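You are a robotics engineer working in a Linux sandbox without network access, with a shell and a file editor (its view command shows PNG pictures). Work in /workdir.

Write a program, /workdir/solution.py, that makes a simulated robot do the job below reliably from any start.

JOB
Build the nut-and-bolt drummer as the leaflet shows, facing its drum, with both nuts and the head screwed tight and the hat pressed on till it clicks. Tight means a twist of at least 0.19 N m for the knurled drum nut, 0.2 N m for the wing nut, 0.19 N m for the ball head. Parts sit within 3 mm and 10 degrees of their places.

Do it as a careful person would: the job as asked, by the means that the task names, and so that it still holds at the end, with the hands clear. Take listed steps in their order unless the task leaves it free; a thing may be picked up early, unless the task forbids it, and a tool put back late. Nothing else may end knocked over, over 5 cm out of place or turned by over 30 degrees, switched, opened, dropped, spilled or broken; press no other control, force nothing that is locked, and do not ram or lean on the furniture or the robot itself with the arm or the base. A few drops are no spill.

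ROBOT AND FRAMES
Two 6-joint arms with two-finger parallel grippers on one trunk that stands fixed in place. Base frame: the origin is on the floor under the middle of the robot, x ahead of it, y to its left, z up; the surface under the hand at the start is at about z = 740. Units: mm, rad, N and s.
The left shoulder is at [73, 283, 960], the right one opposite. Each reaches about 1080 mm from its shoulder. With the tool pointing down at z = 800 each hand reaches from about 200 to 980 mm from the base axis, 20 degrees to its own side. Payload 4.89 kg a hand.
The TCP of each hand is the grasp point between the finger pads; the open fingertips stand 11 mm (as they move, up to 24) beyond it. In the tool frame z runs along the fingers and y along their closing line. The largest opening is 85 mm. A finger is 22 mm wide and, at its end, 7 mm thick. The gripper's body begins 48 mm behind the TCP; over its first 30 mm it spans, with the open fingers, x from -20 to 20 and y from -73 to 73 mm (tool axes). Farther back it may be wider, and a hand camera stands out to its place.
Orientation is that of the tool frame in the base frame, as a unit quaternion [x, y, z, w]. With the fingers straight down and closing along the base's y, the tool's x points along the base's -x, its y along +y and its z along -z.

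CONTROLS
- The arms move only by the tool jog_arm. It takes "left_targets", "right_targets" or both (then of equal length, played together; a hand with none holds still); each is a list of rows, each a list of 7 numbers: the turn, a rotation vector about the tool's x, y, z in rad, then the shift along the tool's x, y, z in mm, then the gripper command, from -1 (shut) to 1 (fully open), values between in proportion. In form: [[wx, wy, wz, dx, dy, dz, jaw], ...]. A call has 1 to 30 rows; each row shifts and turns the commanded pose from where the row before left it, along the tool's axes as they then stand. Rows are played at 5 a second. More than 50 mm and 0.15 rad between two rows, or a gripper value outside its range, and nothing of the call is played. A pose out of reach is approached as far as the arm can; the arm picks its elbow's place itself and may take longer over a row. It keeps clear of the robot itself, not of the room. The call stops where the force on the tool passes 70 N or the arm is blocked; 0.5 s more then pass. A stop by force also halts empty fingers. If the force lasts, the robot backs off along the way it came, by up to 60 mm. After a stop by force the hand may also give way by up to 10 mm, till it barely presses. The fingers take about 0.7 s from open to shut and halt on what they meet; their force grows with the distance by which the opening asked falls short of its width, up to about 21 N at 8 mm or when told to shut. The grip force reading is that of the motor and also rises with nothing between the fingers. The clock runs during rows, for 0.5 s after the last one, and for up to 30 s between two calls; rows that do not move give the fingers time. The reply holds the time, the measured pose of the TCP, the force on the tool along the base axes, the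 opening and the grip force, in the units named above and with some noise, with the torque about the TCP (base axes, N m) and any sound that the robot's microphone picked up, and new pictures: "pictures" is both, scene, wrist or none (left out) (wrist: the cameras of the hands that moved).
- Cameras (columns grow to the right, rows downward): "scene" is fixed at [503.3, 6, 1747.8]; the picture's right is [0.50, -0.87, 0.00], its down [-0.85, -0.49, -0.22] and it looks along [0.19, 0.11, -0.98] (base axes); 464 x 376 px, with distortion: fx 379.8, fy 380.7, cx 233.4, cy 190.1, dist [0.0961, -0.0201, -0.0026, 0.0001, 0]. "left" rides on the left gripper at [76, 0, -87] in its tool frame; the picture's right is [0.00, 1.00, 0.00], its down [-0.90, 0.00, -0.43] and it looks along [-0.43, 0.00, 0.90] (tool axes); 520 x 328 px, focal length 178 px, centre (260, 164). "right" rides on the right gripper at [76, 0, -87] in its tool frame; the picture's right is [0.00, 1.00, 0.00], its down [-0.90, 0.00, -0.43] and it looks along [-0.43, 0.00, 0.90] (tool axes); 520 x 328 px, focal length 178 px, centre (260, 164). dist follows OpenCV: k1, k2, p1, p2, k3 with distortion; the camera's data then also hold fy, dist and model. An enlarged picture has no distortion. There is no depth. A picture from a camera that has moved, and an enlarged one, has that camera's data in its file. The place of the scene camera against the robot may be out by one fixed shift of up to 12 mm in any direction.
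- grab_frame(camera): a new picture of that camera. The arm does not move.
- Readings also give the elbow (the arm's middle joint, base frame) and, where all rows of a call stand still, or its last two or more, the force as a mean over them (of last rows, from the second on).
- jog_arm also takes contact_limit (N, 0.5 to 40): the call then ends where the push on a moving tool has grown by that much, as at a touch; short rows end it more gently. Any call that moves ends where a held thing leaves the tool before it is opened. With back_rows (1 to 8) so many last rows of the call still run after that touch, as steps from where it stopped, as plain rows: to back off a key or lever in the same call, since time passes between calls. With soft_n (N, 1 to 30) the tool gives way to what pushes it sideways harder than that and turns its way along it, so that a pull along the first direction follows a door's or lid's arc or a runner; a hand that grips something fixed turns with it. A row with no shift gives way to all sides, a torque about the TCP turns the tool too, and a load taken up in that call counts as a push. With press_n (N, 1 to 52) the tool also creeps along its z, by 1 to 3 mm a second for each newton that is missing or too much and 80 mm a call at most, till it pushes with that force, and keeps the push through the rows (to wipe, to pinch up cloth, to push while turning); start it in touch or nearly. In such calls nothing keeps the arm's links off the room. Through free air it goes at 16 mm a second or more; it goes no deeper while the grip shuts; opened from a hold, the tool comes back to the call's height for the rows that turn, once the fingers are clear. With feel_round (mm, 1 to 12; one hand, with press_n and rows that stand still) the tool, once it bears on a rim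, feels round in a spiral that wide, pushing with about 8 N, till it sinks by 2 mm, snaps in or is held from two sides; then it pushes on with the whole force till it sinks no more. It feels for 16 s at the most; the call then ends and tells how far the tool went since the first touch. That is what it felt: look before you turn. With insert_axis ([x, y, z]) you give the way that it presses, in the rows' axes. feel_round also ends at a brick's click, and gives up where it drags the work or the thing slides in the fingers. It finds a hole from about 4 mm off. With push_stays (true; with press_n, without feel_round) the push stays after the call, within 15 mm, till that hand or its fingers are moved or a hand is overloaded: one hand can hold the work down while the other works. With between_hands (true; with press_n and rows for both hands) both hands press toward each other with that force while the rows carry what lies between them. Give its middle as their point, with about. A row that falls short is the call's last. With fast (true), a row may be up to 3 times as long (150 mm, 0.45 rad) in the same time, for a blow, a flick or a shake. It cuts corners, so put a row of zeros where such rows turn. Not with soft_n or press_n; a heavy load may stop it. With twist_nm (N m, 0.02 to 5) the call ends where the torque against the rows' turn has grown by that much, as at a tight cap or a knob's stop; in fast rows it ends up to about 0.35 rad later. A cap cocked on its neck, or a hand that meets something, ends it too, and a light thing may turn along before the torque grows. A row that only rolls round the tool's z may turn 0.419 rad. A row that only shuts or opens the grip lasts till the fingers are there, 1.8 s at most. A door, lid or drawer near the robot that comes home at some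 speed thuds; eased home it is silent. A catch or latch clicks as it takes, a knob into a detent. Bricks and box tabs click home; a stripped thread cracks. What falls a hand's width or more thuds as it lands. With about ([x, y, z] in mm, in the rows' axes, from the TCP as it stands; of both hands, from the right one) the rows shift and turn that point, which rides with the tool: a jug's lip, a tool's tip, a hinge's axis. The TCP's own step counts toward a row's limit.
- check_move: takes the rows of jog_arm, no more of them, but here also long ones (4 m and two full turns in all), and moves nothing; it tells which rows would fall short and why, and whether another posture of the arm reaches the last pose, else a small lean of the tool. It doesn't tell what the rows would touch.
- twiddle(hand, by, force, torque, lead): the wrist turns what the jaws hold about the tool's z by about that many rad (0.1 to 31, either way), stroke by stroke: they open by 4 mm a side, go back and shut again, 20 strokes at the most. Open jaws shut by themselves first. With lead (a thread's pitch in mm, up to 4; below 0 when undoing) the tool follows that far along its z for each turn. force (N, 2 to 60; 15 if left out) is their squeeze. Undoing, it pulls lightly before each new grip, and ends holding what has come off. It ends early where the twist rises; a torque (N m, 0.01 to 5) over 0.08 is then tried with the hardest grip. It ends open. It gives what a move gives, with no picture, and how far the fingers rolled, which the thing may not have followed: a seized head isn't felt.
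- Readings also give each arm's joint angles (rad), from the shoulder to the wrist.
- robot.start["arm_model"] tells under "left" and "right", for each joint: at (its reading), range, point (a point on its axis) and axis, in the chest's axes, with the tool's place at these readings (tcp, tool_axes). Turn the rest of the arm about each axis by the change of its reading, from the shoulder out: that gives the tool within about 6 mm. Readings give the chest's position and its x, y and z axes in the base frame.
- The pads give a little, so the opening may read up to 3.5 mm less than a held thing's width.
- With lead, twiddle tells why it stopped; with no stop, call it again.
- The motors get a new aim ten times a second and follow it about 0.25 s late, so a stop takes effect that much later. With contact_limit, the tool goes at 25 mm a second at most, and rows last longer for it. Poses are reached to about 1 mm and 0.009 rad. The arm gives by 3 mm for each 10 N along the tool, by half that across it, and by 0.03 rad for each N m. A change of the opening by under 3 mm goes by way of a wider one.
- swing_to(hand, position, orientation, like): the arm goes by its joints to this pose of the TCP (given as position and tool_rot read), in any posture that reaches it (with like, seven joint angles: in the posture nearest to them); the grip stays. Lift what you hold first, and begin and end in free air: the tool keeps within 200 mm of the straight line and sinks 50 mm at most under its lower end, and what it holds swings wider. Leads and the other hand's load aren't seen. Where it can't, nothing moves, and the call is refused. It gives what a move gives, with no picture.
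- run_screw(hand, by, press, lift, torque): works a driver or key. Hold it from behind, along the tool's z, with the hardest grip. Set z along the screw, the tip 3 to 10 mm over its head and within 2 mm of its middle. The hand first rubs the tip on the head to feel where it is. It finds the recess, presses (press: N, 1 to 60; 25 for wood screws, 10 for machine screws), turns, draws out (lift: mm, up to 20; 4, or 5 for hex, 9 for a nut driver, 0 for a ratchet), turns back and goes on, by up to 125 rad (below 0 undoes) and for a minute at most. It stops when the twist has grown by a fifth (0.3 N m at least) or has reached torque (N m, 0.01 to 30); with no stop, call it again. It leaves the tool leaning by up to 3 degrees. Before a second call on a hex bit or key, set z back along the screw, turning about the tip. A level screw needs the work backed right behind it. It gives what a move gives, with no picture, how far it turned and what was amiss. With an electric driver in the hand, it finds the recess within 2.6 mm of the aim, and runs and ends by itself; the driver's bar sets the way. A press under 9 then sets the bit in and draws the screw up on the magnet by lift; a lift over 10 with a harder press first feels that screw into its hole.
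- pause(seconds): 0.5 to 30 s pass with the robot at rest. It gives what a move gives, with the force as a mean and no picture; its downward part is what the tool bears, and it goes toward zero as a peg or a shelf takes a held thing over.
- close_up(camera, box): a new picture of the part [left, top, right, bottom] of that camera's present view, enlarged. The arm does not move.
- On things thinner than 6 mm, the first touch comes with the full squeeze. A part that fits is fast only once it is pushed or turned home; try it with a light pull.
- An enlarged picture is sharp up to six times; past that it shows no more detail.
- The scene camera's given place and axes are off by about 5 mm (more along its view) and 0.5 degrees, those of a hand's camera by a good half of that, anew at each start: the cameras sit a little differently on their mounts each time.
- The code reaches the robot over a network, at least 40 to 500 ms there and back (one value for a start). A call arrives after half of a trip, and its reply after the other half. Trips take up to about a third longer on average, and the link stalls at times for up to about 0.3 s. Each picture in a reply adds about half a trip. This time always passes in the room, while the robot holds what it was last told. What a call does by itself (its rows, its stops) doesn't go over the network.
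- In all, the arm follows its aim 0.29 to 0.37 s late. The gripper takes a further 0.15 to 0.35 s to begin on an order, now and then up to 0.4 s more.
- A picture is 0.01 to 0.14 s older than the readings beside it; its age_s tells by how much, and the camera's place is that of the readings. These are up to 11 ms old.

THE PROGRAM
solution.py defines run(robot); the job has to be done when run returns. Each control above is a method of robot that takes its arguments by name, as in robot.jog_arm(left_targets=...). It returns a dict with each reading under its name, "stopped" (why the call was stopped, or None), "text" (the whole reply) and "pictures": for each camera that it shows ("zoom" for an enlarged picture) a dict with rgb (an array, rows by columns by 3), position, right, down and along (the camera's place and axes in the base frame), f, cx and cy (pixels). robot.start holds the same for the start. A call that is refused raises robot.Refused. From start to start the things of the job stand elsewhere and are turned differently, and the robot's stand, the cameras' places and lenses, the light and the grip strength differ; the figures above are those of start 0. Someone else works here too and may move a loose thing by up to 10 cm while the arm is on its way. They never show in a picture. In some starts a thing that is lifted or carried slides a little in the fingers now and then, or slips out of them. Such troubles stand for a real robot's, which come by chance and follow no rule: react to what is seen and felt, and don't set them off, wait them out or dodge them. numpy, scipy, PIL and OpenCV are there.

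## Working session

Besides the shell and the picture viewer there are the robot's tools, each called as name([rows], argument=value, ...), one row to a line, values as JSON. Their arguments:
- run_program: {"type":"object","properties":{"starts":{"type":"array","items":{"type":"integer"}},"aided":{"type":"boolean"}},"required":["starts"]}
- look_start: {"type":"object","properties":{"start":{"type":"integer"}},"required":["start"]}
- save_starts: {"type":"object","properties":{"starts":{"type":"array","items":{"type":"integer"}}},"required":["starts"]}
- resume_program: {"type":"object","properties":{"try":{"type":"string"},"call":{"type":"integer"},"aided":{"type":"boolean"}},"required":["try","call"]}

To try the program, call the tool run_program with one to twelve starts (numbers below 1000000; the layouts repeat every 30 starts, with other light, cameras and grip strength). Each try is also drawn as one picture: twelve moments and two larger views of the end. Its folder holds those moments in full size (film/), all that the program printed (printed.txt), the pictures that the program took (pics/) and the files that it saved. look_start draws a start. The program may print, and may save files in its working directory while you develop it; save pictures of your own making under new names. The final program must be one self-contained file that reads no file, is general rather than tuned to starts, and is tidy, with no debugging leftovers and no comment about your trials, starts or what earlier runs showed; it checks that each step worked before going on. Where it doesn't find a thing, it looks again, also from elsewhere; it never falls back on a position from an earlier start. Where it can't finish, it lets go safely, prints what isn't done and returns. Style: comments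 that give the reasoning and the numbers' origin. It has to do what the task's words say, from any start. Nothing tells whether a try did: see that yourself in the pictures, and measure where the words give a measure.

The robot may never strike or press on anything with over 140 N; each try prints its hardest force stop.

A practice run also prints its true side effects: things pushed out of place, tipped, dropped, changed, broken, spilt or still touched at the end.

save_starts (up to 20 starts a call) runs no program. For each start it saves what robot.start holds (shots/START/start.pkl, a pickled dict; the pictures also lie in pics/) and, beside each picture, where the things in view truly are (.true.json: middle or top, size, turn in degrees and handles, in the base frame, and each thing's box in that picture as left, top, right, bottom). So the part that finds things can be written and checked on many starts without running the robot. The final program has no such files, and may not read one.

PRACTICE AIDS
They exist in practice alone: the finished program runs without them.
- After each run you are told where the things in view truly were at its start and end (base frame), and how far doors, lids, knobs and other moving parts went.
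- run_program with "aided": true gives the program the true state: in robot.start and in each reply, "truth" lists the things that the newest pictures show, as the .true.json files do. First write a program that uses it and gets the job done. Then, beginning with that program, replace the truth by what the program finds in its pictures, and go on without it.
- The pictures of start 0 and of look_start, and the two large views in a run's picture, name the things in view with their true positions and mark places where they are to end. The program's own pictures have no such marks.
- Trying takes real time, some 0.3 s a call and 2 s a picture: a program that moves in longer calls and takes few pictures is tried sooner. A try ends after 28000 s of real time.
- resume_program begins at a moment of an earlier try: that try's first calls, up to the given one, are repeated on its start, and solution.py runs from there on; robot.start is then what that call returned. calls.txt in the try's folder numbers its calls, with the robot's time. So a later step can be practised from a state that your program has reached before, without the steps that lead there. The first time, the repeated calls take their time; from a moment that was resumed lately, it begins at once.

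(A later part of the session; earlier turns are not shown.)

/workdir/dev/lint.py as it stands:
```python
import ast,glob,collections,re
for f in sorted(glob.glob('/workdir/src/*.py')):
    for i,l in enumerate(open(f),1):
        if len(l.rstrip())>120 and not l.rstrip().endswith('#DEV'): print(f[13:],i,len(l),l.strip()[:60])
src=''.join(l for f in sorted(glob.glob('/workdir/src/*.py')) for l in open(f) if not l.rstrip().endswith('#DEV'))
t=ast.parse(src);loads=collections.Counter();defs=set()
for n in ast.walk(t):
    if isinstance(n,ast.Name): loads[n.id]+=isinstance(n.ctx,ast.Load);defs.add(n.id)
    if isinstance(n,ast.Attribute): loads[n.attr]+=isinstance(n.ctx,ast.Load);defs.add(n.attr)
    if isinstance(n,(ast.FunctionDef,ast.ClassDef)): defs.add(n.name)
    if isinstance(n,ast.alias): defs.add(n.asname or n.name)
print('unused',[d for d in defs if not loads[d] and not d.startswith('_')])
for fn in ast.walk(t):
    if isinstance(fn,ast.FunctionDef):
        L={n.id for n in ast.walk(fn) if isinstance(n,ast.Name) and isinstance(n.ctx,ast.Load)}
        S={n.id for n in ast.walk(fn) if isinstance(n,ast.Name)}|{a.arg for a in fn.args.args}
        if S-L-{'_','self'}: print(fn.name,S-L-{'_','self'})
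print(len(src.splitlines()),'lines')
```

```bash
cd /workdir && ls && cat build.sh && wc -l solution.py && python dev/lint.py 2>&1 | tail -5
```

```text
__pycache__
bak
build.sh
cl.sh
dev
lg.sh
mont.py
pics
runs
shots
solution.py
src
start0
sum.sh
#!/bin/bash
# usage: build.sh [extra dev files]; no args = final program (lines ending in #DEV are dropped)
cd /workdir; if [ $# -gt 0 ]; then echo 'import os; os.environ["OPENBLAS_NUM_THREADS"]="1"' > solution.py; cat src/*.py "$@" >> solution.py; else cat src/*.py | grep -v '#DEV$' > solution.py; fi
python3 -m py_compile solution.py; date
2284 solution.py
unused ['run']
2284 lines
```

```bash
cd /workdir && wc -l src/*.py && cat dev/rec.py dev/x2.py sum.sh lg.sh cl.sh
```

```text
   109 src/a_geometry.py
   226 src/b_shape.py
   215 src/c_parts.py
   215 src/d_vision.py
   117 src/d_z_search.py
   366 src/e_arm.py
   149 src/f_bench.py
   233 src/g_grasp.py
   233 src/h_scout.py
   253 src/i_handle.py
   195 src/j_build.py
  2311 total

# ---- dev recorder ----
import os, pickle, time, traceback
cv2.setNumThreads(1)
_LOG=open('log.txt','w'); _T0=time.time()
np.set_printoptions(precision=2,suppress=True,linewidth=200)
def log(*a): print('%5.0f'%(time.time()-_T0),*a,file=_LOG,flush=True)
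TAG=['']
_look=Arm.look
def _rec(self,points=None,blockers=()):
    v=_look(self,points,blockers)
    f=sorted((x for x in os.listdir('pics') if x.endswith('.png')),key=lambda x:int(x.split('_')[0]))[-1]
    v.file=f
    with open('views.pkl','ab') as o: pickle.dump(dict(file=f,tag=TAG[0],side=self.side,pose=self.pose,opening=self.opening,correction=self.correction,bias=self.bias),o)
    return v
Arm.look=_rec
class Spy:
    def __init__(s,robot): s._r=robot;s.start=robot.start;s.Refused=robot.Refused;s.n=0
    def __getattr__(s,name):
        f=getattr(s._r,name)
        def call(**k):
            s.n+=1;r=f(**k)
            if name in('close_up','grab_frame'): return r
            side=k.get('hand') or ('left' if 'left_targets' in k else 'right')
            o={a:b for a,b in k.items() if 'targets' not in a and a!='hand'}
            extra=r['text'].split('chest axes')[-1].split('\n',1)[1:] if 'chest axes' in r['text'] else [r['text']]
            g=lambda x:r.get(side+'_'+x)
            with open('calls.log','a') as F: print(s.n,'t',r.get('time'),name,side[0],len(k.get(side+'_targets',[])),o or '','p',g('position'),'o',g('opening'),g('finger_force'),'F',g('wrist_force'),'M',g('wrist_torque'),'q',g('joint angles'),' '.join(extra).replace('\n',' | '),file=F)
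            with open('rows.pkl','ab') as F: pickle.dump((s.n,side,k,g('position'),g('tool_rot'),r['stopped'],' '.join(extra)),F)
            return r
        return call
os.makedirs('fits',exist_ok=True)
def show(view,items):
    im=cv2.resize(view.rgb.astype(np.uint8),None,fx=2,fy=2,interpolation=cv2.INTER_CUBIC)
    for shape,T in items:
        for p in (view.outline(shape,T)[1]+.5)*2: cv2.circle(im,(int(p[0]),int(p[1])),1,(255,0,255),-1)
    cv2.imwrite('fits/'+view.file.split('_')[0]+'.jpg',im[...,::-1])
class _P(pickle.Pickler):
    def persistent_id(s,o):
        if isinstance(o,Spy): return ('robot',)
        if isinstance(o,Part): return ('part',o.name)
        if isinstance(o,Arm): return ('arm',o.side)
        if isinstance(o,Plan): return ('plan',vars(o))
def save(s,name,**extra):
    r=s.arm.robot
    with open('state_%s.pkl'%name,'wb') as f:
        pickle.dump({k:v for k,v in s.start0.items()},f)
        _P(f).dump(dict(s={k:v for k,v in vars(s).items() if k not in('bench','start0')},b={k:v for k,v in vars(s.bench).items() if 'shape' not in k},arms=[{k:v for k,v in vars(a).items() if k!='kinematics'} for a in s.arms],extra=extra,n=r.n))
    log('SAVED',name,r.n)
def fresh(robot):
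    s=Builder(Spy(robot));s.start0=dict(robot.start);return s
def restore(robot,path):
    r=Spy(robot);f=open('/workdir/runs/'+path+'.pkl','rb');r.start=pickle.load(f);s=Builder(r);s.start0=r.start
    class U(pickle.Unpickler):
        def persistent_load(u,i): return r if i[0]=='robot' else Plan(**i[1]) if i[0]=='plan' else next(p for p in s.parts if p.name==i[1]) if i[0]=='part' else s.arms[i[1]=='right']
    d=U(f).load();vars(s).update(d['s']);vars(s.bench).update(d['b']);r.n=d['n']
    for a,v in zip(s.arms,d['arms']):
        vars(a).update(v)
        if a.side+'_position' in robot.start: a.read(robot.start)
        if 'commanded' not in v: a.commanded=a.pose
    return s,d['extra']
def tru(s,*names):
    r=s.arm.robot.grab_frame(camera=s.arm.side)
    for t in r.get('truth') or []:
        if any(n in t['name'] for n in names): log('   TRUTH',{k:v for k,v in t.items() if k not in('box','size','boxes')})
def run(robot):
    s=fresh(robot)
    try: s.build();print('BUILT');log('BUILT')
    except Exception: log(traceback.format_exc());print('FAILED')
    save(s,'end');s.park()
#!/bin/bash
for r in /workdir/runs/$1_*; do echo "== $(basename $r) saved $(grep -c SAVED $r/log.txt) pecks $(grep -c peck $r/log.txt) $(tail -1 $r/printed.txt | cut -c1-150)"; grep -E "MISHAP|Trouble|Error|final False" $r/log.txt | cut -c1-130; done
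#!/bin/bash
# lg.sh rundir [grep -v pattern]
grep -v -E "named|places${2:+|$2}" /workdir/runs/$1/log.txt | sed "s/'//g; s/name: //; s/TRUTH//; s/_zoom.png//; s/np.float64//g; s/\.0\b//g; s/  */ /g; s/stopped in row.*measured one/STOP/; s/centre: //; s/foot_top_z: //" | cut -c1-${W:-200}
#!/bin/bash
# cl.sh rundir from to
awk -v a=$2 -v b=$3 '$1>=a&&$1<=b' /workdir/runs/$1/calls.log | sed "s/ q \[.*, \([-0-9.]*\)\] / q6 \1 /; s/jog_arm //; s/'//g; s/,//g; s/stopped in row \([0-9]*\) ([a-z ]*): the force on the tool changed by as much as was asked; the commanded pose now lies on the rows line as far along as the tool got/TOUCH\1/; s/stopped in row \([0-9]*\) ([a-z ]*): the torque grew by the amount asked; the commanded pose is now the measured one/TWIST\1/; s/contact_limit/cl/" | cut -c1-${W:-260}
```

```bash
cd /workdir && cat src/a_geometry.py src/b_shape.py src/c_parts.py
```

```text
"""Build the nut-and-bolt drummer.

The leaflet's order is: drum, skin and knurled nut on the middle post; tube,
cymbal and wing nut on the outer post; then stool, legs, spring, arms, head and
hat on the square post, with the legs and the arms toward the drum.

The bores have about 0.4 mm of play, far less than the cameras' given places are
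off. So each hand's camera is first calibrated on the drummer's base, and all
things are then measured by fitting the edges of their shapes to close-ups.
For each part the program

1. measures it anew, and plans a grasp that suits both where it lies and its post
   (a part that lies badly is first stood up on the mat);
2. carries it over, sees how it sits in the fingers and where the base now stands;
3. feels it onto its post, and screws it tight or presses it on if it needs that;
4. lets go, and measures it on its post before going on.

After any mishap the hand is emptied safely, and the part is looked for again.
"""

import itertools
from contextlib import suppress
from dataclasses import dataclass
from functools import cached_property, lru_cache, reduce
from typing import NamedTuple

import cv2
import numpy as np
from scipy.ndimage import map_coordinates
from scipy.sparse import csr_matrix
from scipy.spatial import ConvexHull, KDTree
from scipy.spatial.transform import Rotation

# ----------------------------------------------------------------------------
# Rigid motions. A pose is a 4 x 4 matrix; lengths are in mm, angles in rad.
# ----------------------------------------------------------------------------

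X, Y, Z = np.eye(3)
DEG = np.pi / 180


def unit(v):
    v = np.asarray(v, float)
    return v / (np.linalg.norm(v, axis=-1, keepdims=True) + 1e-12)


def dot(a, b):
    return np.einsum("...i,...i->...", a, b)


def pose(rotation=np.eye(3), position=(0, 0, 0)):
    T = np.eye(4)
    T[:3, :3], T[:3, 3] = rotation, position
    return T


def shift(v):
    return pose(position=v)


def turn(rotvec):
    return pose(cv2.Rodrigues(np.asarray(rotvec, float))[0])


def inverse(T):
    return pose(T[:3, :3].T, -T[:3, :3].T @ T[:3, 3])


def apply(T, points):
    return np.asarray(points) @ T[:3, :3].T + T[:3, 3]


def rotvec_of(T):
    return Rotation.from_matrix(T[:3, :3]).as_rotvec()


def turn_about(point, rotvec):
    return shift(point) @ turn(rotvec) @ shift(-np.asarray(point))


def angle(a, b):
    return np.arccos(np.clip(dot(unit(a), unit(b)), -1, 1))


def square_to(v):
    """Some unit vector at right angles to v."""
    return unit(np.cross(v, X if abs(unit(v)[0]) < 0.8 else Y))


def swing(a, b):
    """The rotation vector of the shortest turn from direction a to direction b."""
    axis = np.cross(unit(a), unit(b))
    return angle(a, b) * (unit(axis) if np.linalg.norm(axis) > 1e-9 else square_to(a))


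def heading(azimuth, tilt=np.pi / 2):
    """The unit vector that leans from the vertical by tilt toward azimuth."""
    return np.array([np.cos(azimuth) * np.sin(tilt), np.sin(azimuth) * np.sin(tilt), np.cos(tilt)])


def sphere_points(n):
    """n directions spread evenly (a Fibonacci spiral)."""
    k = np.arange(n) + 0.5
    return heading(k * np.pi * (3 - 5 ** 0.5), np.arccos(1 - 2 * k / n)).T


def lattice(*axes):
    return np.stack(np.meshgrid(*axes, indexing="ij"), -1).reshape(-1, len(axes))


# ----------------------------------------------------------------------------
# Shapes: solids that know which of their edges a camera sees.
# ----------------------------------------------------------------------------

def polygon_depth(points, polygon):
    """How far 2-D points lie inside a polygon (below 0: outside)."""
    nearest = np.full(len(points), np.inf)
    inside = np.zeros(len(points), bool)
    for a, b in zip(polygon, np.roll(polygon, -1, 0)):
        d, e = points - a, b - a
        t = np.clip(d @ e / (e @ e + 1e-12), 0, 1)
        nearest = np.minimum(nearest, np.hypot(*(d - t[:, None] * e).T))
        if e[1]:
            inside ^= ((d[:, 1] < 0) != (d[:, 1] < e[1])) & (d[:, 0] < d[:, 1] * e[0] / e[1])
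    return np.where(inside, nearest, -nearest)


def regular(n, across_flats):
    """A regular polygon with a flat facing +x."""
    return heading((np.arange(n) + 0.5) * 2 * np.pi / n, np.full(n, np.pi / 2))[:2].T \
        * across_flats / 2 / np.cos(np.pi / n)


def rectangle(x0, x1, y0, y1):
    return np.array([(x0, y0), (x1, y0), (x1, y1), (x0, y1)], float)


class Shape:
    """A union of simple solids, less its bores.

    Sharp edges are kept as sample points. Round surfaces are kept as rings
    and balls, since their outline depends on where the camera is.
    """

    def __init__(self, spacing=1.0, voxel=0.5):
        self.spacing, self.voxel = spacing, voxel
        self.weight = 1.0                   # how much the edges that are added next count
        self.creases = np.zeros((0, 7))     # point, tangent, length
        self.rings = np.zeros((0, 9))       # centre, axis, radius, flare, length
        self.balls = []                     # centre, half axes, lowest z, highest z
        self.solids, self.bores = [], []    # depth functions
        self.extremes = []

    def _samples(self, length):
        n = max(1, round(self.weight * length / self.spacing))
        return (np.arange(n)[:, None] + 0.5) / n, self.weight * length / n

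    @staticmethod
    def _grown(table, t, *columns):
        return np.vstack([table, np.hstack([c + 0 * t for c in columns])])

    def line(self, a, b):
        a, b = np.array(a, float), np.array(b, float)
        t, step = self._samples(np.linalg.norm(b - a))
        self.creases = self._grown(self.creases, t, a + t * (b - a), unit(b - a), step)
        return self

    def circle(self, centre, radius):
        t, step = self._samples(2 * np.pi * radius)
        out = np.cos(2 * np.pi * t) * X + np.sin(2 * np.pi * t) * Y
        self.creases = self._grown(self.creases, t, centre + radius * out, np.cross(Z, out), step)
        return self

    def cone(self, a, b, ra, rb):
        length = np.linalg.norm(b - a)
        t, step = self._samples(np.hypot(length, rb - ra))
        self.rings = self._grown(self.rings, t, a + t * (b - a), unit(b - a),
                                 ra + t * (rb - ra), (rb - ra) / length, step)

    def lathe(self, profile, at=(0, 0)):
        """A solid turned about a vertical axis; profile lists (radius, z) from the bottom up."""
        foot = np.array([*at, 0.0])
        path = np.array([(0, profile[0][1]), *profile, (0, profile[-1][1])], float)
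        for before, here, after in zip(path, path[1:], path[2:]):
            if angle(here - before, after - here) > 35 * DEG:
                self.circle(foot + here[1] * Z, here[0])
            if after[1] > here[1]:
                self.cone(foot + here[1] * Z, foot + after[1] * Z, here[0], after[0])
        section = np.vstack([path[1:-1], path[-2:0:-1] * (-1, 1)])
        self.solids.append(lambda p: polygon_depth(
            np.c_[np.hypot(*(p - foot)[:, :2].T), p[:, 2]], section))
        self.extremes += [foot + (r, r, z) for r, z in section]
        return self

    def prism(self, polygon, z0, z1, frame=np.eye(4), bore=False):
        """A polygon drawn out along the z of frame; as a bore it is cut out instead."""
        polygon = np.array(polygon, float)
        for a, b in zip(polygon, np.roll(polygon, -1, 0)):
            low, high, low_next, high_next = apply(frame, [(*a, z0), (*a, z1), (*b, z0), (*b, z1)])
            self.line(low, low_next).line(high, high_next)
            if not bore:
                self.line(low, high)
                self.extremes += [low, high]

        def depth(p):
            p = apply(inverse(frame), p)
            along = np.minimum(p[:, 2] - z0, z1 - p[:, 2]) + (5 if bore else 0)
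            return np.minimum(polygon_depth(p[:, :2], polygon), along)
        (self.bores if bore else self.solids).append(depth)
        return self

    def drill(self, diameter, z0, z1):
        """A round hole along z, right through."""
        self.bores.append(lambda p: diameter / 2 - np.hypot(p[:, 0], p[:, 1]))
        return self.circle(z0 * Z, diameter / 2).circle(z1 * Z, diameter / 2)

    def wire(self, path, radius):
        path = np.array(path, float)
        for a, b in zip(path, path[1:]):
            self.cone(a, b, radius, radius)

            def depth(p, a=a, e=b - a):
                t = np.clip((p - a) @ e / (e @ e), 0, 1)
                return radius - np.linalg.norm(p - a - t[:, None] * e, axis=1)
            self.solids.append(depth)
        self.extremes += [path.min(0) - radius, path.max(0) + radius]
        return self

    def ball(self, centre, half_axes, z0=-np.inf, z1=np.inf):
        """A ball or an egg, cut off flat below z0 and above z1."""
        centre, half_axes = np.array(centre, float), np.ones(3) * half_axes
        self.balls.append((centre, half_axes, z0, z1))
        self.solids.append(lambda p: np.minimum(
            (1 - np.linalg.norm((p - centre) / half_axes, axis=1)) * half_axes.min(),
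            np.minimum(p[:, 2] - z0, z1 - p[:, 2])))
        self.extremes += [centre - half_axes, centre + half_axes]
        return self

    def depth(self, points):
        """How far points lie inside the material."""
        depth = np.full(len(points), -np.inf)
        for solid in self.solids:
            depth = np.maximum(depth, solid(points))
        for bore in self.bores:
            depth = np.minimum(depth, -bore(points))
        return depth

    @cached_property
    def grid(self):
        """The corner and the depths of a voxel grid with an empty border."""
        low = np.min(self.extremes, 0) - 2 * self.voxel
        axes = [np.arange(a, b + 3 * self.voxel, self.voxel)
                for a, b in zip(low, np.max(self.extremes, 0))]
        return low, self.depth(lattice(*axes)).reshape([len(a) for a in axes]).astype(np.float32)

    @cached_property
    def skin(self):
        """Points all over the surface."""
        low, depth = self.grid
        return low + self.voxel * np.argwhere((depth > -0.3 * self.voxel) & (depth < 0.7 * self.voxel))

    @cached_property
    def middle(self):
        """The middle of the bounding box."""
        return (self.skin.min(0) + self.skin.max(0)) / 2

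    @cached_property
    def centroid(self):
        low, depth = self.grid
        return low + self.voxel * np.argwhere(depth > 0).mean(0)

    @cached_property
    def radius(self):
        return np.linalg.norm(self.skin - self.middle, axis=1).max()

    @cached_property
    def corners(self):
        """The corners of the convex hull."""
        return self.skin[ConvexHull(self.skin).vertices]

    def hides(self, points, eye):
        """Whether material lies between each point and the eye (all in the shape's frame)."""
        low, depth = self.grid
        size = np.array(depth.shape)
        start = ((points - low) / self.voxel + 0.5).astype(np.float32)
        way = (unit(eye - points) + 1e-6).astype(np.float32)
        # Only the stretch of each ray inside the grid is walked.
        a, b = (0.1 - start) / way, (size.astype(np.float32) - 0.1 - start) / way
        enter, leave = np.maximum(np.minimum(a, b).max(1), 0), np.maximum(a, b).min(1)
        crosses = enter < leave
        steps = np.linspace(0, 1, 48, dtype=np.float32) ** 1.4
        t = enter[crosses, None] + (leave - enter)[crosses, None] * steps
        i, j, k = ((start[crosses, c, None] + way[crosses, c, None] * t).astype(np.int32)
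                   for c in range(3))
        hidden = np.zeros(len(points), bool)
        # A ray that only grazes the surface, as at an outline, is not stopped.
        hidden[crosses] = depth.take((i * size[1] + j) * size[2] + k, mode="clip").max(1) \
            > 0.75 * self.voxel
        return hidden

    def all_edges(self, eye):
        """Rows of (point, tangent, length) for creases and outlines, hidden ones too."""
        rows = [self.creases]
        centre, axis = self.rings[:, :3], self.rings[:, 3:6]
        radius, flare, length = self.rings[:, 6:].T
        height = dot(eye - centre, axis)
        toward = eye - centre - height[:, None] * axis
        # A cone's outline is where its surface normal is square to the line of sight.
        cos = (radius + flare * height) / (np.linalg.norm(toward, axis=1) + 1e-9)
        toward = unit(toward)
        aside = np.cross(axis, toward) * np.sqrt(np.clip(1 - cos ** 2, 0, 1))[:, None]
        for sign in (1, -1):
            out = toward * cos[:, None] + sign * aside
            rows.append(np.c_[centre + radius[:, None] * out, unit(axis + flare[:, None] * out),
                              length][abs(cos) < 1])
        for centre, half_axes, z0, z1 in self.balls:
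            e = (eye - centre) / half_axes
            t, step = self._samples(2 * np.pi * half_axes.mean())
            u = square_to(e)
            v = np.cross(unit(e), u)
            cos, sin = np.cos(2 * np.pi * t), np.sin(2 * np.pi * t)
            p = centre + half_axes * (e / (e @ e) + (cos * u + sin * v) * np.sqrt(1 - 1 / (e @ e)))
            rows.append(np.c_[p, unit(half_axes * (cos * v - sin * u)), step + 0 * t]
                        [(p[:, 2] > z0) & (p[:, 2] < z1)])
        return np.vstack(rows)

    def edges(self, eye):
        """The rows of the edges that the eye sees."""
        rows = self.all_edges(eye)
        rows = rows[~self.hides(rows[:, :3], eye)]
        # An edge just round the corner lies too shallow for the voxels; interpolation finds it.
        low, depth = self.grid
        ahead = rows[:, :3] + 2 * self.voxel * unit(eye - rows[:, :3])
        return rows[map_coordinates(depth, (ahead - low).T / self.voxel, order=1) < 0.1 * self.voxel]



# ----------------------------------------------------------------------------
# The kit. Sizes were measured by fitting these shapes to close-ups. Each part's
# z runs up its bore from its underside; its x is the way the drummer faces.
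# ----------------------------------------------------------------------------

FIGURE, DRUM, CYMBAL = (-55.0, 106.0), (12.0, 54.0), (60.0, 87.0)   # posts: x on the base, height
PLATE, SHOULDER = 8.0, 96.4     # tops of the base plate and of the figure post's square stretch
PLATE_HALF = (79.7, 35.8)       # half its length and width
HEAD_PEG = (FIGURE[0], 129.4)   # the hat's post, once the head is on
LEAFLET_LEAN = shift(5 * Z) @ turn(-Y * 60 * DEG)
MAT = (245.0, 600.0, 11.0)      # depth, width, thickness
PEGS = [(-70, 245, 9, 36), (20, 255, 9, 38), (0, 135, 5, 12), (75, 90, 3, 8),   # x, y, radius, height
        (10, -150, 3, 15), (-70, -235, 7, 12), (15, -235, 7, 14)]


def plate(shape):
    return shape.prism(rectangle(-1, 1, -1, 1) * PLATE_HALF, 0, 7.6)    # its rounded edges look 0.4 mm lower


def base_shape():
    shape = Shape(1.0, 1.0).prism(regular(4, 7.9) + (FIGURE[0], 0), 7.6, SHOULDER)
    for (x, top), foot in ((FIGURE, SHOULDER), (DRUM, 7.6), (CYMBAL, 7.6)):
        shape.lathe([(2.95, foot), (2.95, top - 1.76), (2.0, top)], (x, 0))
    shape.weight = 0.25     # the plate's edges are rounded, so they are less exact
    return plate(shape)


def solid():
    return Shape(1.0, 0.7)


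def hub():
    """The hex nut with the square hole that the legs and the arms are fixed to."""
    return solid().prism(regular(6, 21.4), 0, 12.05).prism(regular(4, 8.7), 0, 12.05, bore=True)


def leg_shape():
    shape = hub()
    for side in np.array([(1, 1, 1), (1, -1, 1)]):
        shape.wire(side * [(8, 4.57, 6.75), (29.78, 15.21, 6.5), (30.22, 17.06, -22)], 2.64)
        shape.ball(side * (34.68, 17.98, -22.89), (7.26, 4.53, 2.95))
    return shape


def arm_shape():
    shape = hub()
    for *limb, hand, tip in ([(1.9, 10, 6.9), (13.9, 24.2, -2.9), (32.8, 19.2, -8.2), (56, 17.7, -26.1)],
                             [(1.9, -10, 6.9), (12.1, -23.8, -3.2), (31.6, -19, -11), (55.1, -16.1, -29.1)]):
        shape.wire([*limb, hand], 2.26).ball(hand, 3.8).wire([hand, tip], 1.15)
    return shape


def spring_shape():
    t = np.linspace(0, 1, 109)      # nine coils of twelve straight bits each
    helix = 8.13 * heading(18 * np.pi * t, np.pi / 2 + 0 * t).T + np.outer(1.84 + 34.4 * t, Z)
    shape = solid().wire(helix[:13], 1.84).wire(helix[-13:], 1.84)
    # The inner coils all look alike, so the ends and the outline must decide the pose.
    shape.weight = 1.5
    shape.cone(3 * Z, 35 * Z, 9.8, 9.8)
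    shape.weight = 0.2
    return shape.wire(helix[12:-12], 1.84)


def wing_shape():
    shape = solid().lathe([(6.5, 0), (6.5, 10.1)]).drill(6.5, 0, 10.1)
    wing = np.array([(6, 1.8), (12, 5.2), (16.25, 14.05), (13.85, 17.7), (8.95, 15.9), (6, 10.45)])
    for side in (1, -1):
        shape.prism(wing * (side, 1), -1.31, 1.31, turn(X * np.pi / 2))
    return shape


def head_shape():
    return solid().lathe([(6.93, 0), (6.93, 6)]).circle(3.05 * Z, 6.93).circle(0 * Z, 3.15) \
        .ball(14.55 * Z, 13.43, 0, 25.5).circle(25.5 * Z, 7.77).lathe([(2.95, 22), (2.95, 30.8), (2.2, 31.4)])


def hat_shape():
    return solid().lathe([(15.98, 0), (15.98, 1.53)]).prism(regular(6, 18.18), 1.53, 8.19) \
        .lathe([(9.5, 8.2), (8.69, 11.5), (5, 13.3), (0.5, 14)]).circle(0 * Z, 3.2)


def knurled_shape():
    shape = solid().lathe([(7.1, 0), (7.1, 5), (12.1, 5), (12.1, 13.93)]).drill(6.45, 0, 13.93)
    shape.weight = 0.4      # the ridges only show where they catch the light
    for ridge in regular(24, 24.3):
        shape.line((*ridge, 5), (*ridge, 13.93))
    return shape


def stool_shape():
    return solid().prism(regular(6, 23.8), 0, 28).drill(11.9, 0, 28)


def drum_shape():
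    return solid().lathe([(20.96, 0), (20.96, 35.9), (19.3, 35.9), (19.3, 3)]).drill(7, 0, 3)


def skin_shape():
    return solid().lathe([(22, 0), (22, 3)]).drill(7, 0, 3)


def tube_shape():
    return solid().lathe([(6, 0), (6, 70)]).drill(7, 0, 70)


def cymbal_shape():
    return solid().lathe([(5.5, 3.7), (8, 2.4), (14, 0.5), (24, 0.5), (8, 3.4), (5.5, 4.7)]).drill(7, 3.7, 4.7)


def mat_shape():
    """The mat, from the middle of its top, with its fixed wooden pegs."""
    shape = Shape(4.0, 2.0).prism(rectangle(-MAT[0] / 2, MAT[0] / 2, -MAT[1] / 2, MAT[1] / 2), -MAT[2], 0)
    for x, y, radius, height in PEGS:
        shape.lathe([(radius, 0), (radius, height)], (x, y))
    return shape


def leaflet_shape():
    """An A3 board that leans back, from the table under the middle of its lower edge."""
    shape = Shape(6.0, 4.0).prism(rectangle(0, 297, -210, 210), -1, 0, LEAFLET_LEAN)
    shape.weight = 0        # the room under it has no edges, but is out of sight
    return shape.prism([(0, -8), (148, -8), (148, 260), (0, 3)], -209, 209, turn(X * np.pi / 2))


class Pinch(NamedTuple):
    """A place where the pads can meet a part."""

    frame: np.ndarray   # its y is the closing line, and the pads touch along its z
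    width: float
    length: float       # of the line of touch
    shaky: float = 0.0  # a cost, where the part could twist out
    skew: float = 0.0   # how far each pad's line of touch lies to one side of the closing line


def waist(width, z0, z1, azimuths=range(0, 180, 15), x=0.0, **flaws):
    """Pinches across the bore, where the pads touch the part from z0 up to z1."""
    return [Pinch(shift((x, 0, (z0 + z1) / 2)) @ turn(Z * (a - 90) * DEG), width, z1 - z0, **flaws) for a in azimuths]


def ends(height, diameter):
    """The pinch along the bore, for a part that lies too close beside something."""
    return [Pinch(shift(Z * height / 2) @ turn(X * np.pi / 2), height, diameter, 0.5)]


FLATS = (0, 60, 120)


@dataclass(eq=False)
class Part:
    name: str
    shape: Shape
    post: tuple
    seat: float                 # height of its underside over the mat once it is in place
    pinches: list
    fold: int = 0               # how often it looks the same in a full turn (0: round)
    yaws: tuple = tuple(range(0, 360, 15))      # the ways it may face once it is in place
    reversible: bool = False    # both ends are alike
    mouth: float = 0.0          # height of the bore's lower end over its underside
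    thin: bool = False          # lying flat, its rim is too low for the fingertips
    twist: float = 0.0          # N m that make it tight, if it is screwed on
    snaps: bool = False         # it is pressed on till it clicks

    @cached_property
    def stencils(self):
        return Stencils(self.shape, self.fold)

    @cached_property
    def cloud(self):
        """About 1500 points of its surface."""
        return self.shape.skin[::len(self.shape.skin) // 1500 + 1]

    @property
    def reach(self):
        """How far it goes down its post."""
        return self.post[1] - self.seat - self.mouth

    def middle(self, T):
        return apply(T, self.shape.middle)

    def righted(self, T):
        """Of the poses that look the same as T, the handiest one."""
        if self.reversible and T[2, 2] < 0.3 * T[0, 2]:     # its higher or nearer end is named its top
            T = T @ turn_about(self.shape.middle, X * np.pi)
        if self.fold:
            return T
        # One pinch of a round part is to run along the mat's edge if it stands, and level if it lies.
        azimuth, tilt = np.arctan2(T[1, 2], T[0, 2]), angle(T[:3, 2], Z)
        return shift(T[:3, 3]) @ turn(Z * azimuth) @ turn(Y * tilt) @ turn(-Z * azimuth * (tilt < 15 * DEG))


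def kit():
    """The parts in the order of the leaflet's steps 2 to 13."""
    round_the_ball = [Pinch(shift(14.55 * Z) @ turn(Z * a * DEG) @ turn(X * 25 * DEG), 26.9, 0, 0.3)
                      for a in range(0, 360, 30)]
    by_the_hub = waist(21.4, 0, 12, FLATS) + ends(12, 21)
    return [
        Part("copper drum", drum_shape(), DRUM, 8, waist(42, 0, 36) + ends(36, 40)),
        Part("drum skin", skin_shape(), DRUM, 44, waist(44, 0, 3), reversible=True),
        Part("knurled drum nut", knurled_shape(), DRUM, 47, waist(24.4, 5, 14) + ends(14, 14), twist=0.19),
        Part("cymbal tube", tube_shape(), CYMBAL, 8, waist(12, 0, 70) + ends(70, 12), reversible=True),
        Part("cymbal", cymbal_shape(), CYMBAL, 75, waist(48, 0, 1), mouth=3, thin=True),
        Part("wing nut", wing_shape(), CYMBAL, 80, waist(13, 0, 9.8, [90]) + waist(32.5, 14, 14, [0]),
             fold=2, twist=0.2),
        Part("long stool nut", stool_shape(), FIGURE, 8, waist(23.8, 0, 28, FLATS) + ends(28, 23)
             + waist(27.5, 0, 28, (30, 90, 150), shaky=0.5), fold=6, yaws=tuple(range(0, 360, 60)), reversible=True),
        Part("leg piece", leg_shape(), FIGURE, 36, by_the_hub + waist(24.7, 0, 12, [90]), fold=1, yaws=(0,)),
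        Part("body spring", spring_shape(), FIGURE, 48, waist(20, 2, 36) + ends(38, 16), fold=1, reversible=True),
        Part("arm piece", arm_shape(), FIGURE, 86, by_the_hub + waist(52.9, -3, -3, [89], x=13, shaky=1),
             fold=1, yaws=(0,)),
        Part("ball head", head_shape(), FIGURE, 98, waist(26.9, 14.55, 14.55) + round_the_ball + ends(31.4, 4),
             twist=0.19),
        Part("hat", hat_shape(), HEAD_PEG, 123.5, waist(18.6, 1.5, 8.2, FLATS) + waist(32, 0, 1.5),
             fold=6, yaws=tuple(range(0, 360, 60)), snaps=True)]
```

```bash
cd /workdir && cat src/d_vision.py src/d_z_search.py
```

```text
# ----------------------------------------------------------------------------
# Fitting shapes to pictures. The steel mirrors whatever it lies on, so its
# colour tells little; its edges, seen from several sides, fix its pose.
# ----------------------------------------------------------------------------

# Mixes relative changes of R, G and B into brightness and two colour contrasts.
# Colour counts more, because shadows change the brightness alone.
CONTRASTS = np.array([[1 / 3, 1.2, 0], [1 / 3, -1.2, 0.9], [1 / 3, 0, -0.9]], np.float32)
DARK = 20.0     # grey levels added before dividing, so that grain in the dark is no edge


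class View:
    """A picture with the pose of its camera and the things known to block its sight."""

    def __init__(self, picture, bias, correction, blockers):
        self.rgb = np.asarray(picture["rgb"], np.float32)
        axes = np.column_stack([picture[k] for k in ("right", "down", "along")])
        self.given = pose(Rotation.from_matrix(axes).as_matrix(), picture["position"] - bias)
        self.camera = self.given @ correction
        self.f = picture["f"]
        self.centre = np.array([picture["cx"], picture["cy"]]) - 0.5    # to array indices
        self.size = np.array(self.rgb.shape[1::-1])
        self.blockers = list(blockers)      # (shape, pose)
        self._blurred = {}

    @property
    def eye(self):
        return self.camera[:3, 3]

    def blurred(self, sigma):
        sigma = max(0.8, round(sigma * 2) / 2)
        if sigma not in self._blurred:
            self._blurred[sigma] = cv2.GaussianBlur(self.rgb, (0, 0), sigma)
        return self._blurred[sigma]

    def project(self, points):
        """Pixels and depths of points."""
        q = (points - self.eye) @ self.camera[:3, :3]
        depth = np.maximum(q[..., 2], 1e-3)
        return self.centre + self.f * q[..., :2] / depth[..., None], depth

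    def ground(self, pixels, z):
        """Where the rays through pixels meet the level z."""
        rays = np.c_[(pixels - self.centre) / self.f, np.ones(len(pixels))] @ self.camera[:3, :3].T
        return self.eye + rays * ((z - self.eye[2]) / np.minimum(rays[:, 2:], -1e-3))

    def shows(self, points):
        pixels, _ = self.project(points)
        shown = ((pixels > 2) & (pixels < self.size - 3)).all(1)
        for shape, T in self.blockers:
            back = inverse(T)
            shown[shown] = ~shape.hides(apply(back, points[shown]), apply(back, self.eye))
        return shown

    def trace(self, points, tangents, lengths):
        """For edge samples: pixel, normal in the picture, mm per pixel, length as seen."""
        pixels, depth = self.project(points)
        along = (self.project(points + 0.01 * tangents)[0] - pixels) * 100
        scale = depth / self.f
        seen = lengths * np.linalg.norm(along, axis=-1) * scale
        return pixels, unit(along)[..., ::-1] * (1, -1), scale, seen

    def outline(self, shape, T):
        """The edge points of the shape at pose T that this view shows, and their trace."""
        rows = shape.edges(apply(inverse(T), self.eye))
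        points = apply(T, rows[:, :3])
        shown = self.shows(points)
        return points[shown], *self.trace(points[shown], rows[shown, 3:6] @ T[:3, :3].T, rows[shown, 6])

    def contrast(self, pixels, normals, offsets, sigma):
        """The height of the step in the picture, as a share, at offsets along the normals."""
        step = offsets[1] - offsets[0]
        wider = np.r_[offsets[0] - step, offsets, offsets[-1] + step]
        where = (pixels[:, None] + normals[:, None] * wider[:, None]).astype(np.float32)
        colours = cv2.remap(self.blurred(sigma), where, None, cv2.INTER_LINEAR,
                            borderMode=cv2.BORDER_REPLICATE)
        slope = (colours[:, 2:] - colours[:, :-2]) / (colours.mean(1, keepdims=True) + DARK) @ CONTRASTS
        # A step blurred by s pixels has the slope 1 / (2.5 s); the lens adds about 1 pixel.
        return np.sqrt(dot(slope, slope)) * (2.5 * np.hypot(sigma, 1) / (2 * step))

    def peaks(self, pixels, normals, offsets, sigma):
        """The step heights along the normals, and the trust that an edge lies at each offset."""
        height = self.contrast(pixels, normals, offsets, sigma)
        # Sharpening leaves a faint echo beside a strong edge; that is no edge.
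        peak = (height >= cv2.dilate(height, np.ones((1, 3)))) & (height > 0.5 * cv2.dilate(height, np.ones((1, 9))))
        peak[:, [0, -1]] = False
        return height, peak * height ** 2 / (height ** 2 + np.float32(0.15 ** 2))

    def nearest_edges(self, pixels, normals, reach):
        """For each sample the way (pixels) to the likeliest edge in reach, and the trust in it."""
        step = max(0.7, reach / 8)
        half = max(4, int(round(reach / step)))
        offsets = np.arange(-half, half + 1) * step
        height, trust = self.peaks(pixels, normals, offsets, min(0.8 * step, 3))
        top = np.argmax(trust * np.exp(-0.5 * (offsets / (0.6 * half * step)) ** 2), 1).clip(1)
        row = np.arange(len(top))
        left, mid, right = (height[row, top + k] for k in (-1, 0, 1))
        between = 0.5 * (left - right) / np.minimum(left - 2 * mid + right, -1e-6)
        return offsets[top] + step * np.clip(between, -0.5, 0.5), trust[row, top]

    def across(self, pixels, normals):
        """The directions in space that move edge points along their normals in the picture."""
        return np.c_[normals, -dot(normals, pixels - self.centre) / self.f] @ self.camera[:3, :3].T

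    def misfit(self, shape, T, reach):
        """Edge points, the direction and way (mm) each should move, its length and its trust."""
        points, pixels, normals, scale, seen = self.outline(shape, T)
        if not len(points):
            return points, points, seen, seen, seen
        reach = max(reach, 2.5 * scale.mean())
        way, trust = self.nearest_edges(pixels, normals, reach / scale.mean())
        way = way * scale
        return points, self.across(pixels, normals), way, seen, trust / (1 + (way / (0.3 * reach)) ** 2)


def support(shape, T, views, telling=lambda points, eye: True):
    """The share of the shape's edges that the views bear out: over 0.3 if right, 0.1 by chance."""
    borne, length = 0, 10       # the 10 mm keep a glimpse from counting as proof
    for view in views:
        points, _, _, seen, trust = view.misfit(shape, T, 0.8)
        borne, length = borne + seen @ (trust * telling(points, view.eye)), length + seen.sum()
    return borne / length


def best(matches):
    """Of pairs (score, pose), the one with the highest score."""
    return max(matches, key=lambda match: match[0])


def moved(T, centre, twist):
    """The pose T after a turn about centre and a shift."""
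    return shift(twist[3:]) @ turn_about(centre, twist[:3]) @ T


def fit(shape, T, views, reaches=(1.2, 0.9, 0.7, 0.6), prior=None):
    """Move the shape from pose T until its edges lie on the nearest ones in the views.

    Each round looks for edges within its reach (mm). A prior (pose, 6 x 6
    stiffness for turn and shift of the middle) pulls toward that pose.
    """
    damping = np.diag([0.3 * shape.radius ** 2] * 3 + [1.0] * 3) * 0.3
    for reach in reaches:
        middle = apply(T, shape.middle)
        A, b = damping.copy(), np.zeros(6)
        for view in views:
            points, across, way, seen, trust = view.misfit(shape, T, reach)
            J = np.c_[np.cross(points - middle, across), across]
            A += J.T * (seen * trust) @ J
            b += J.T * (seen * trust) @ way
        if prior is not None:
            wanted, stiffness = prior
            A += stiffness
            b += stiffness @ np.r_[rotvec_of(wanted @ inverse(T)), apply(wanted, shape.middle) - middle]
        T = moved(T, middle, np.linalg.solve(A, b))
    return T


def stiffness(turns, shifts):
    """The prior for a pose that is known to within these turns and shifts along the base axes."""
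    return np.diag(0.3 / np.r_[turns * np.ones(3), shifts * np.ones(3)] ** 2)


STANDING = stiffness(np.array([0.005, 0.005, 5]) * DEG, np.array([10, 10, 0.01]))   # it can only slide
ON_A_POST = stiffness(np.array([3, 3, 10]) * DEG, np.array([0.7, 0.7, 3]))


def fit_camera(shape, T, views, correction, reaches):
    """As fit(), but the camera's seat on its mount is an unknown as well."""
    for reach in reaches:
        A, b = np.diag([2e4, 2e4, 100, .1, .1, .1] + [3e3] * 3 + [.1] * 3), np.zeros(12)    # damping
        for view in views:
            view.camera = view.given @ correction
            points, across, way, seen, trust = view.misfit(shape, T, reach)
            axes = view.camera[:3, :3]
            J = np.c_[np.cross(points - T[:3, 3], across), across,
                      -np.cross(points - view.eye, across) @ axes, -across @ axes]
            A += J.T * (seen * trust) @ J
            b += J.T * (seen * trust) @ way
        step = np.linalg.solve(A, b)
        T, correction = moved(T, T[:3, 3], step[:6]), correction @ shift(step[9:]) @ turn(step[6:9])
    return T, correction


def shake(shape, T, views, reach):
    """Find the best pose within about reach mm of T by random trials that narrow down.

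    Gleams and shadows run beside the true edges, and fit() alone would cling to them.
    """
    middle, step = apply(T, shape.middle), 0.08 * reach
    offsets = np.arange(-25, 26) * step
    rates, trusts = [], []
    for view in views:
        points, pixels, normals, scale, seen = view.outline(shape, T)
        if len(points):
            across = view.across(pixels, normals) * (scale.mean() / scale)[:, None]
            rates.append(np.c_[np.cross(points - middle, across), across])
            trusts.append(view.peaks(pixels, normals, offsets / scale.mean(), 0.6 * step / scale.mean())[1]
                          * seen[:, None].astype(np.float32))
    if not rates:
        return T
    rates, trusts = np.vstack(rates), np.vstack(trusts)
    every = len(rates) // 500 + 1
    rates, trusts = rates[::every], trusts[::every]
    # Trials are drawn so that the edges move about equally far whichever way the pose does.
    stiff = rates.T @ rates / len(rates) + 0.03 * np.diag([0.3 * shape.radius ** 2] * 3 + [1.0] * 3)
    spread = np.linalg.inv(np.linalg.cholesky(stiff))
    random, leaders = np.random.default_rng(0), np.zeros((1, 6))
    starts = np.arange(len(rates), dtype=np.int32) * len(offsets)
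    for size in 0.3 * reach * 0.72 ** np.arange(8):
        smooth = cv2.GaussianBlur(trusts, (0, 1), max(0.9, 0.6 * size / step))
        trials = np.vstack([leaders, random.choice(leaders, 300) + size * random.normal(size=(300, 6)) @ spread])
        cells = ((trials / step).astype(np.float32) @ rates.T.astype(np.float32) + 25.5).clip(0, 50)
        leaders = trials[np.argsort(-smooth.take(starts + cells.astype(np.int32)).sum(1))[:8]]
    return moved(T, middle, leaders[0])


SLOPES = 8      # edge directions told apart in the coarse searches


def slope_of(tangents):
    return np.rint(np.arctan2(tangents[..., 1], tangents[..., 0]) / np.pi * SLOPES).astype(int) % SLOPES


def edges_by_slope(rgb, spread):
    """For each direction (in array axes), how clearly such an edge runs within about spread pixels."""
    gx, gy = np.gradient(np.log(rgb + DARK) @ CONTRASTS, axis=(0, 1))
    strength = dot(gx, gx) + dot(gy, gy)
    maps = []
    for slope in np.arange(SLOPES) * np.pi / SLOPES:
        across = gy * np.float32(np.cos(slope)) - gx * np.float32(np.sin(slope))
        clear = (dot(across, across) / (strength + 1e-9)) ** 4 * strength / (strength + 0.05 ** 2)
        maps.append(cv2.GaussianBlur(cv2.dilate(clear, np.ones((spread + 1,) * 2)), (0, 0), 0.4 * spread))
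    # Where edges run every way, as on the spring or in print, any shape would match.
    return np.array(maps) - 0.7 * np.mean(maps, 0)


def slide(shape, T, view, reach, yaws, step=4.0):
    """Find a shape that stands as at T, but up to reach mm aside and turned by one of the yaws."""
    maps = edges_by_slope(view.blurred(0.8), 2)
    shifts = lattice(*[np.arange(-reach, reach + 1, step)] * 2, [0])
    found = []
    for yaw in yaws:
        turned = turn_about(T[:3, 3], Z * yaw) @ T
        points, _, normals, _, _ = view.outline(shape, turned)
        some = slice(None, None, len(points) // 150 + 1)
        pixels = np.rint(view.project(points[some] + shifts[:, None])[0].clip(0, view.size - 1)).astype(int)
        match = maps[slope_of(normals[some] * (1, -1)), pixels[..., 1], pixels[..., 0]].sum(1) \
            / (pixels.shape[1] + 1)
        found.append((match.max(), shift(shifts[match.argmax()]) @ turned))
    return best(found)[1]


class Stencils:
    """A shape's edges from all sides and at all rolls, to find it in any pose without a guess.

    The stencils are coarse, as they only have to bring the shape within reach of fit().
    """

    TURNS = 30      # steps in a full turn
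    HALF = 14       # cells from the shape's middle to its farthest point
    SLACK = 12      # cells by which the middle may lie off the place that is searched
    POINTS = 64     # edge points in a stencil

    def __init__(self, shape, fold, distance=290):
        self.shape, self.cell = shape, shape.radius / (self.HALF - 0.6)
        self.step = 2 * np.pi / self.TURNS
        self.counts = np.array([self.TURNS // (fold or self.TURNS), self.TURNS // 2, self.TURNS])
        # Euler angles of the camera in the shape's frame: azimuth, polar angle, roll.
        self.cameras = Rotation.from_euler("ZYZ", (lattice(*map(range, self.counts)) + 0.5) * self.step)
        columns, width = [], 2 * self.HALF + 1
        for rolled in self.cameras.as_matrix().reshape(-1, self.TURNS, 3, 3):
            rows = shape.edges(shape.middle + distance * rolled[0, :, 2])
            length = np.cumsum(rows[:, 6] * np.linalg.norm(rows[:, 3:6] @ rolled[0, :, :2], axis=1))
            rows = rows[np.searchsorted(length, (np.arange(self.POINTS) + 0.5) / self.POINTS * length[-1])]
            points, tangents = (rows[:, :3] - shape.middle) @ rolled, rows[:, 3:6] @ rolled
            cells = np.rint(points[..., :2] / (1 - points[..., 2:] / distance) / self.cell) + self.HALF
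            columns.append(((slope_of(tangents) * width + cells[..., 0]) * width + cells[..., 1]).astype(np.int32))
        columns = np.concatenate(columns).ravel()
        self.matrix = csr_matrix((np.full(len(columns), 1 / self.POINTS, np.float32), columns,
                                  np.arange(0, len(columns) + 1, self.POINTS)),
                                 shape=(len(self.cameras), SLOPES * width ** 2))

    def edge_maps(self, view, frame, fine=4):
        """For each edge direction, how clearly such an edge runs near each cell of the frame's plane."""
        n = (2 * (self.HALF + self.SLACK) + 1) * fine
        ticks = (np.arange(n) - (n - 1) / 2) * self.cell / fine
        pixels, depth = view.project(apply(frame, lattice(ticks, ticks, [0])))
        patch = cv2.remap(view.blurred(0.8 * self.cell / fine * view.f / depth.mean()),
                          pixels.reshape(n, n, 2).astype(np.float32), None, cv2.INTER_LINEAR,
                          borderMode=cv2.BORDER_REPLICATE)
        return np.array([cv2.resize(edges, (n // fine,) * 2, interpolation=cv2.INTER_AREA)
                         for edges in edges_by_slope(patch, fine)])

    def guesses(self, views, place, floors, count):
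        """The likeliest poses near place, as (match, pose), no two of them alike.

        floors are the lowest and the highest level that the shape could rest on there.
        """
        offsets = lattice(*[np.arange(-self.SLACK, self.SLACK + 1.0)] * 3)
        offsets = offsets[np.linalg.norm(offsets, axis=1) <= self.SLACK]
        frames = [shift(place) @ turn(swing(Z, view.eye - place)) for view in views]
        matches, cells = [], []
        for view, frame in zip(views, frames):
            windows = np.lib.stride_tricks.sliding_window_view(
                self.edge_maps(view, frame), (2 * self.SLACK + 1,) * 2, (1, 2))
            match = self.matrix @ windows.reshape(self.matrix.shape[1], -1)
            # Each stencil in the first view stands for an orientation, and so for one in this view.
            angles = (self.cameras * Rotation.from_matrix((inverse(frames[0]) @ frame)[:3, :3])).as_euler("ZYZ")
            matches.append(match[np.ravel_multi_index((angles // self.step).astype(int).T, self.counts, "wrap")])
            cells.append((np.rint(offsets @ frame[:3, :2]).astype(int) + self.SLACK) @ (2 * self.SLACK + 1, 1))
        hopeful = np.argsort(-sum(match.max(1) for match in matches))[:300]
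        total = sum(match[hopeful][:, cell] for match, cell in zip(matches, cells)) / len(views)
        turns = frames[0][:3, :3] @ self.cameras[hopeful].inv().as_matrix()
        lowest = (turns[:, 2] @ (self.shape.corners - self.shape.middle).T).min(1)[:, None] \
            + place[2] + self.cell * offsets[:, 2]
        total -= 0.025 * (abs(lowest - lowest.clip(*floors)) - 1 - self.cell).clip(0, 4)
        found = []
        for k in np.argsort(-total.max(1)):
            T = pose(turns[k], place + self.cell * offsets[total[k].argmax()]) @ shift(-self.shape.middle)
            if not any(self.alike(T, other) for _, other in found):
                found.append((total[k].max(), T))
                if len(found) == count:
                    break
        return found

    def alike(self, a, b):
        change = inverse(a) @ b
        period = self.counts[0] * self.step
        spin = (np.arctan2(change[1, 0], change[0, 0]) + period / 2) % period - period / 2
        return max(angle(change[:3, 2], Z), abs(spin)) < 1.7 * self.step \
            and np.linalg.norm(apply(change, self.shape.middle) - self.shape.middle) < 3 * self.cell
```

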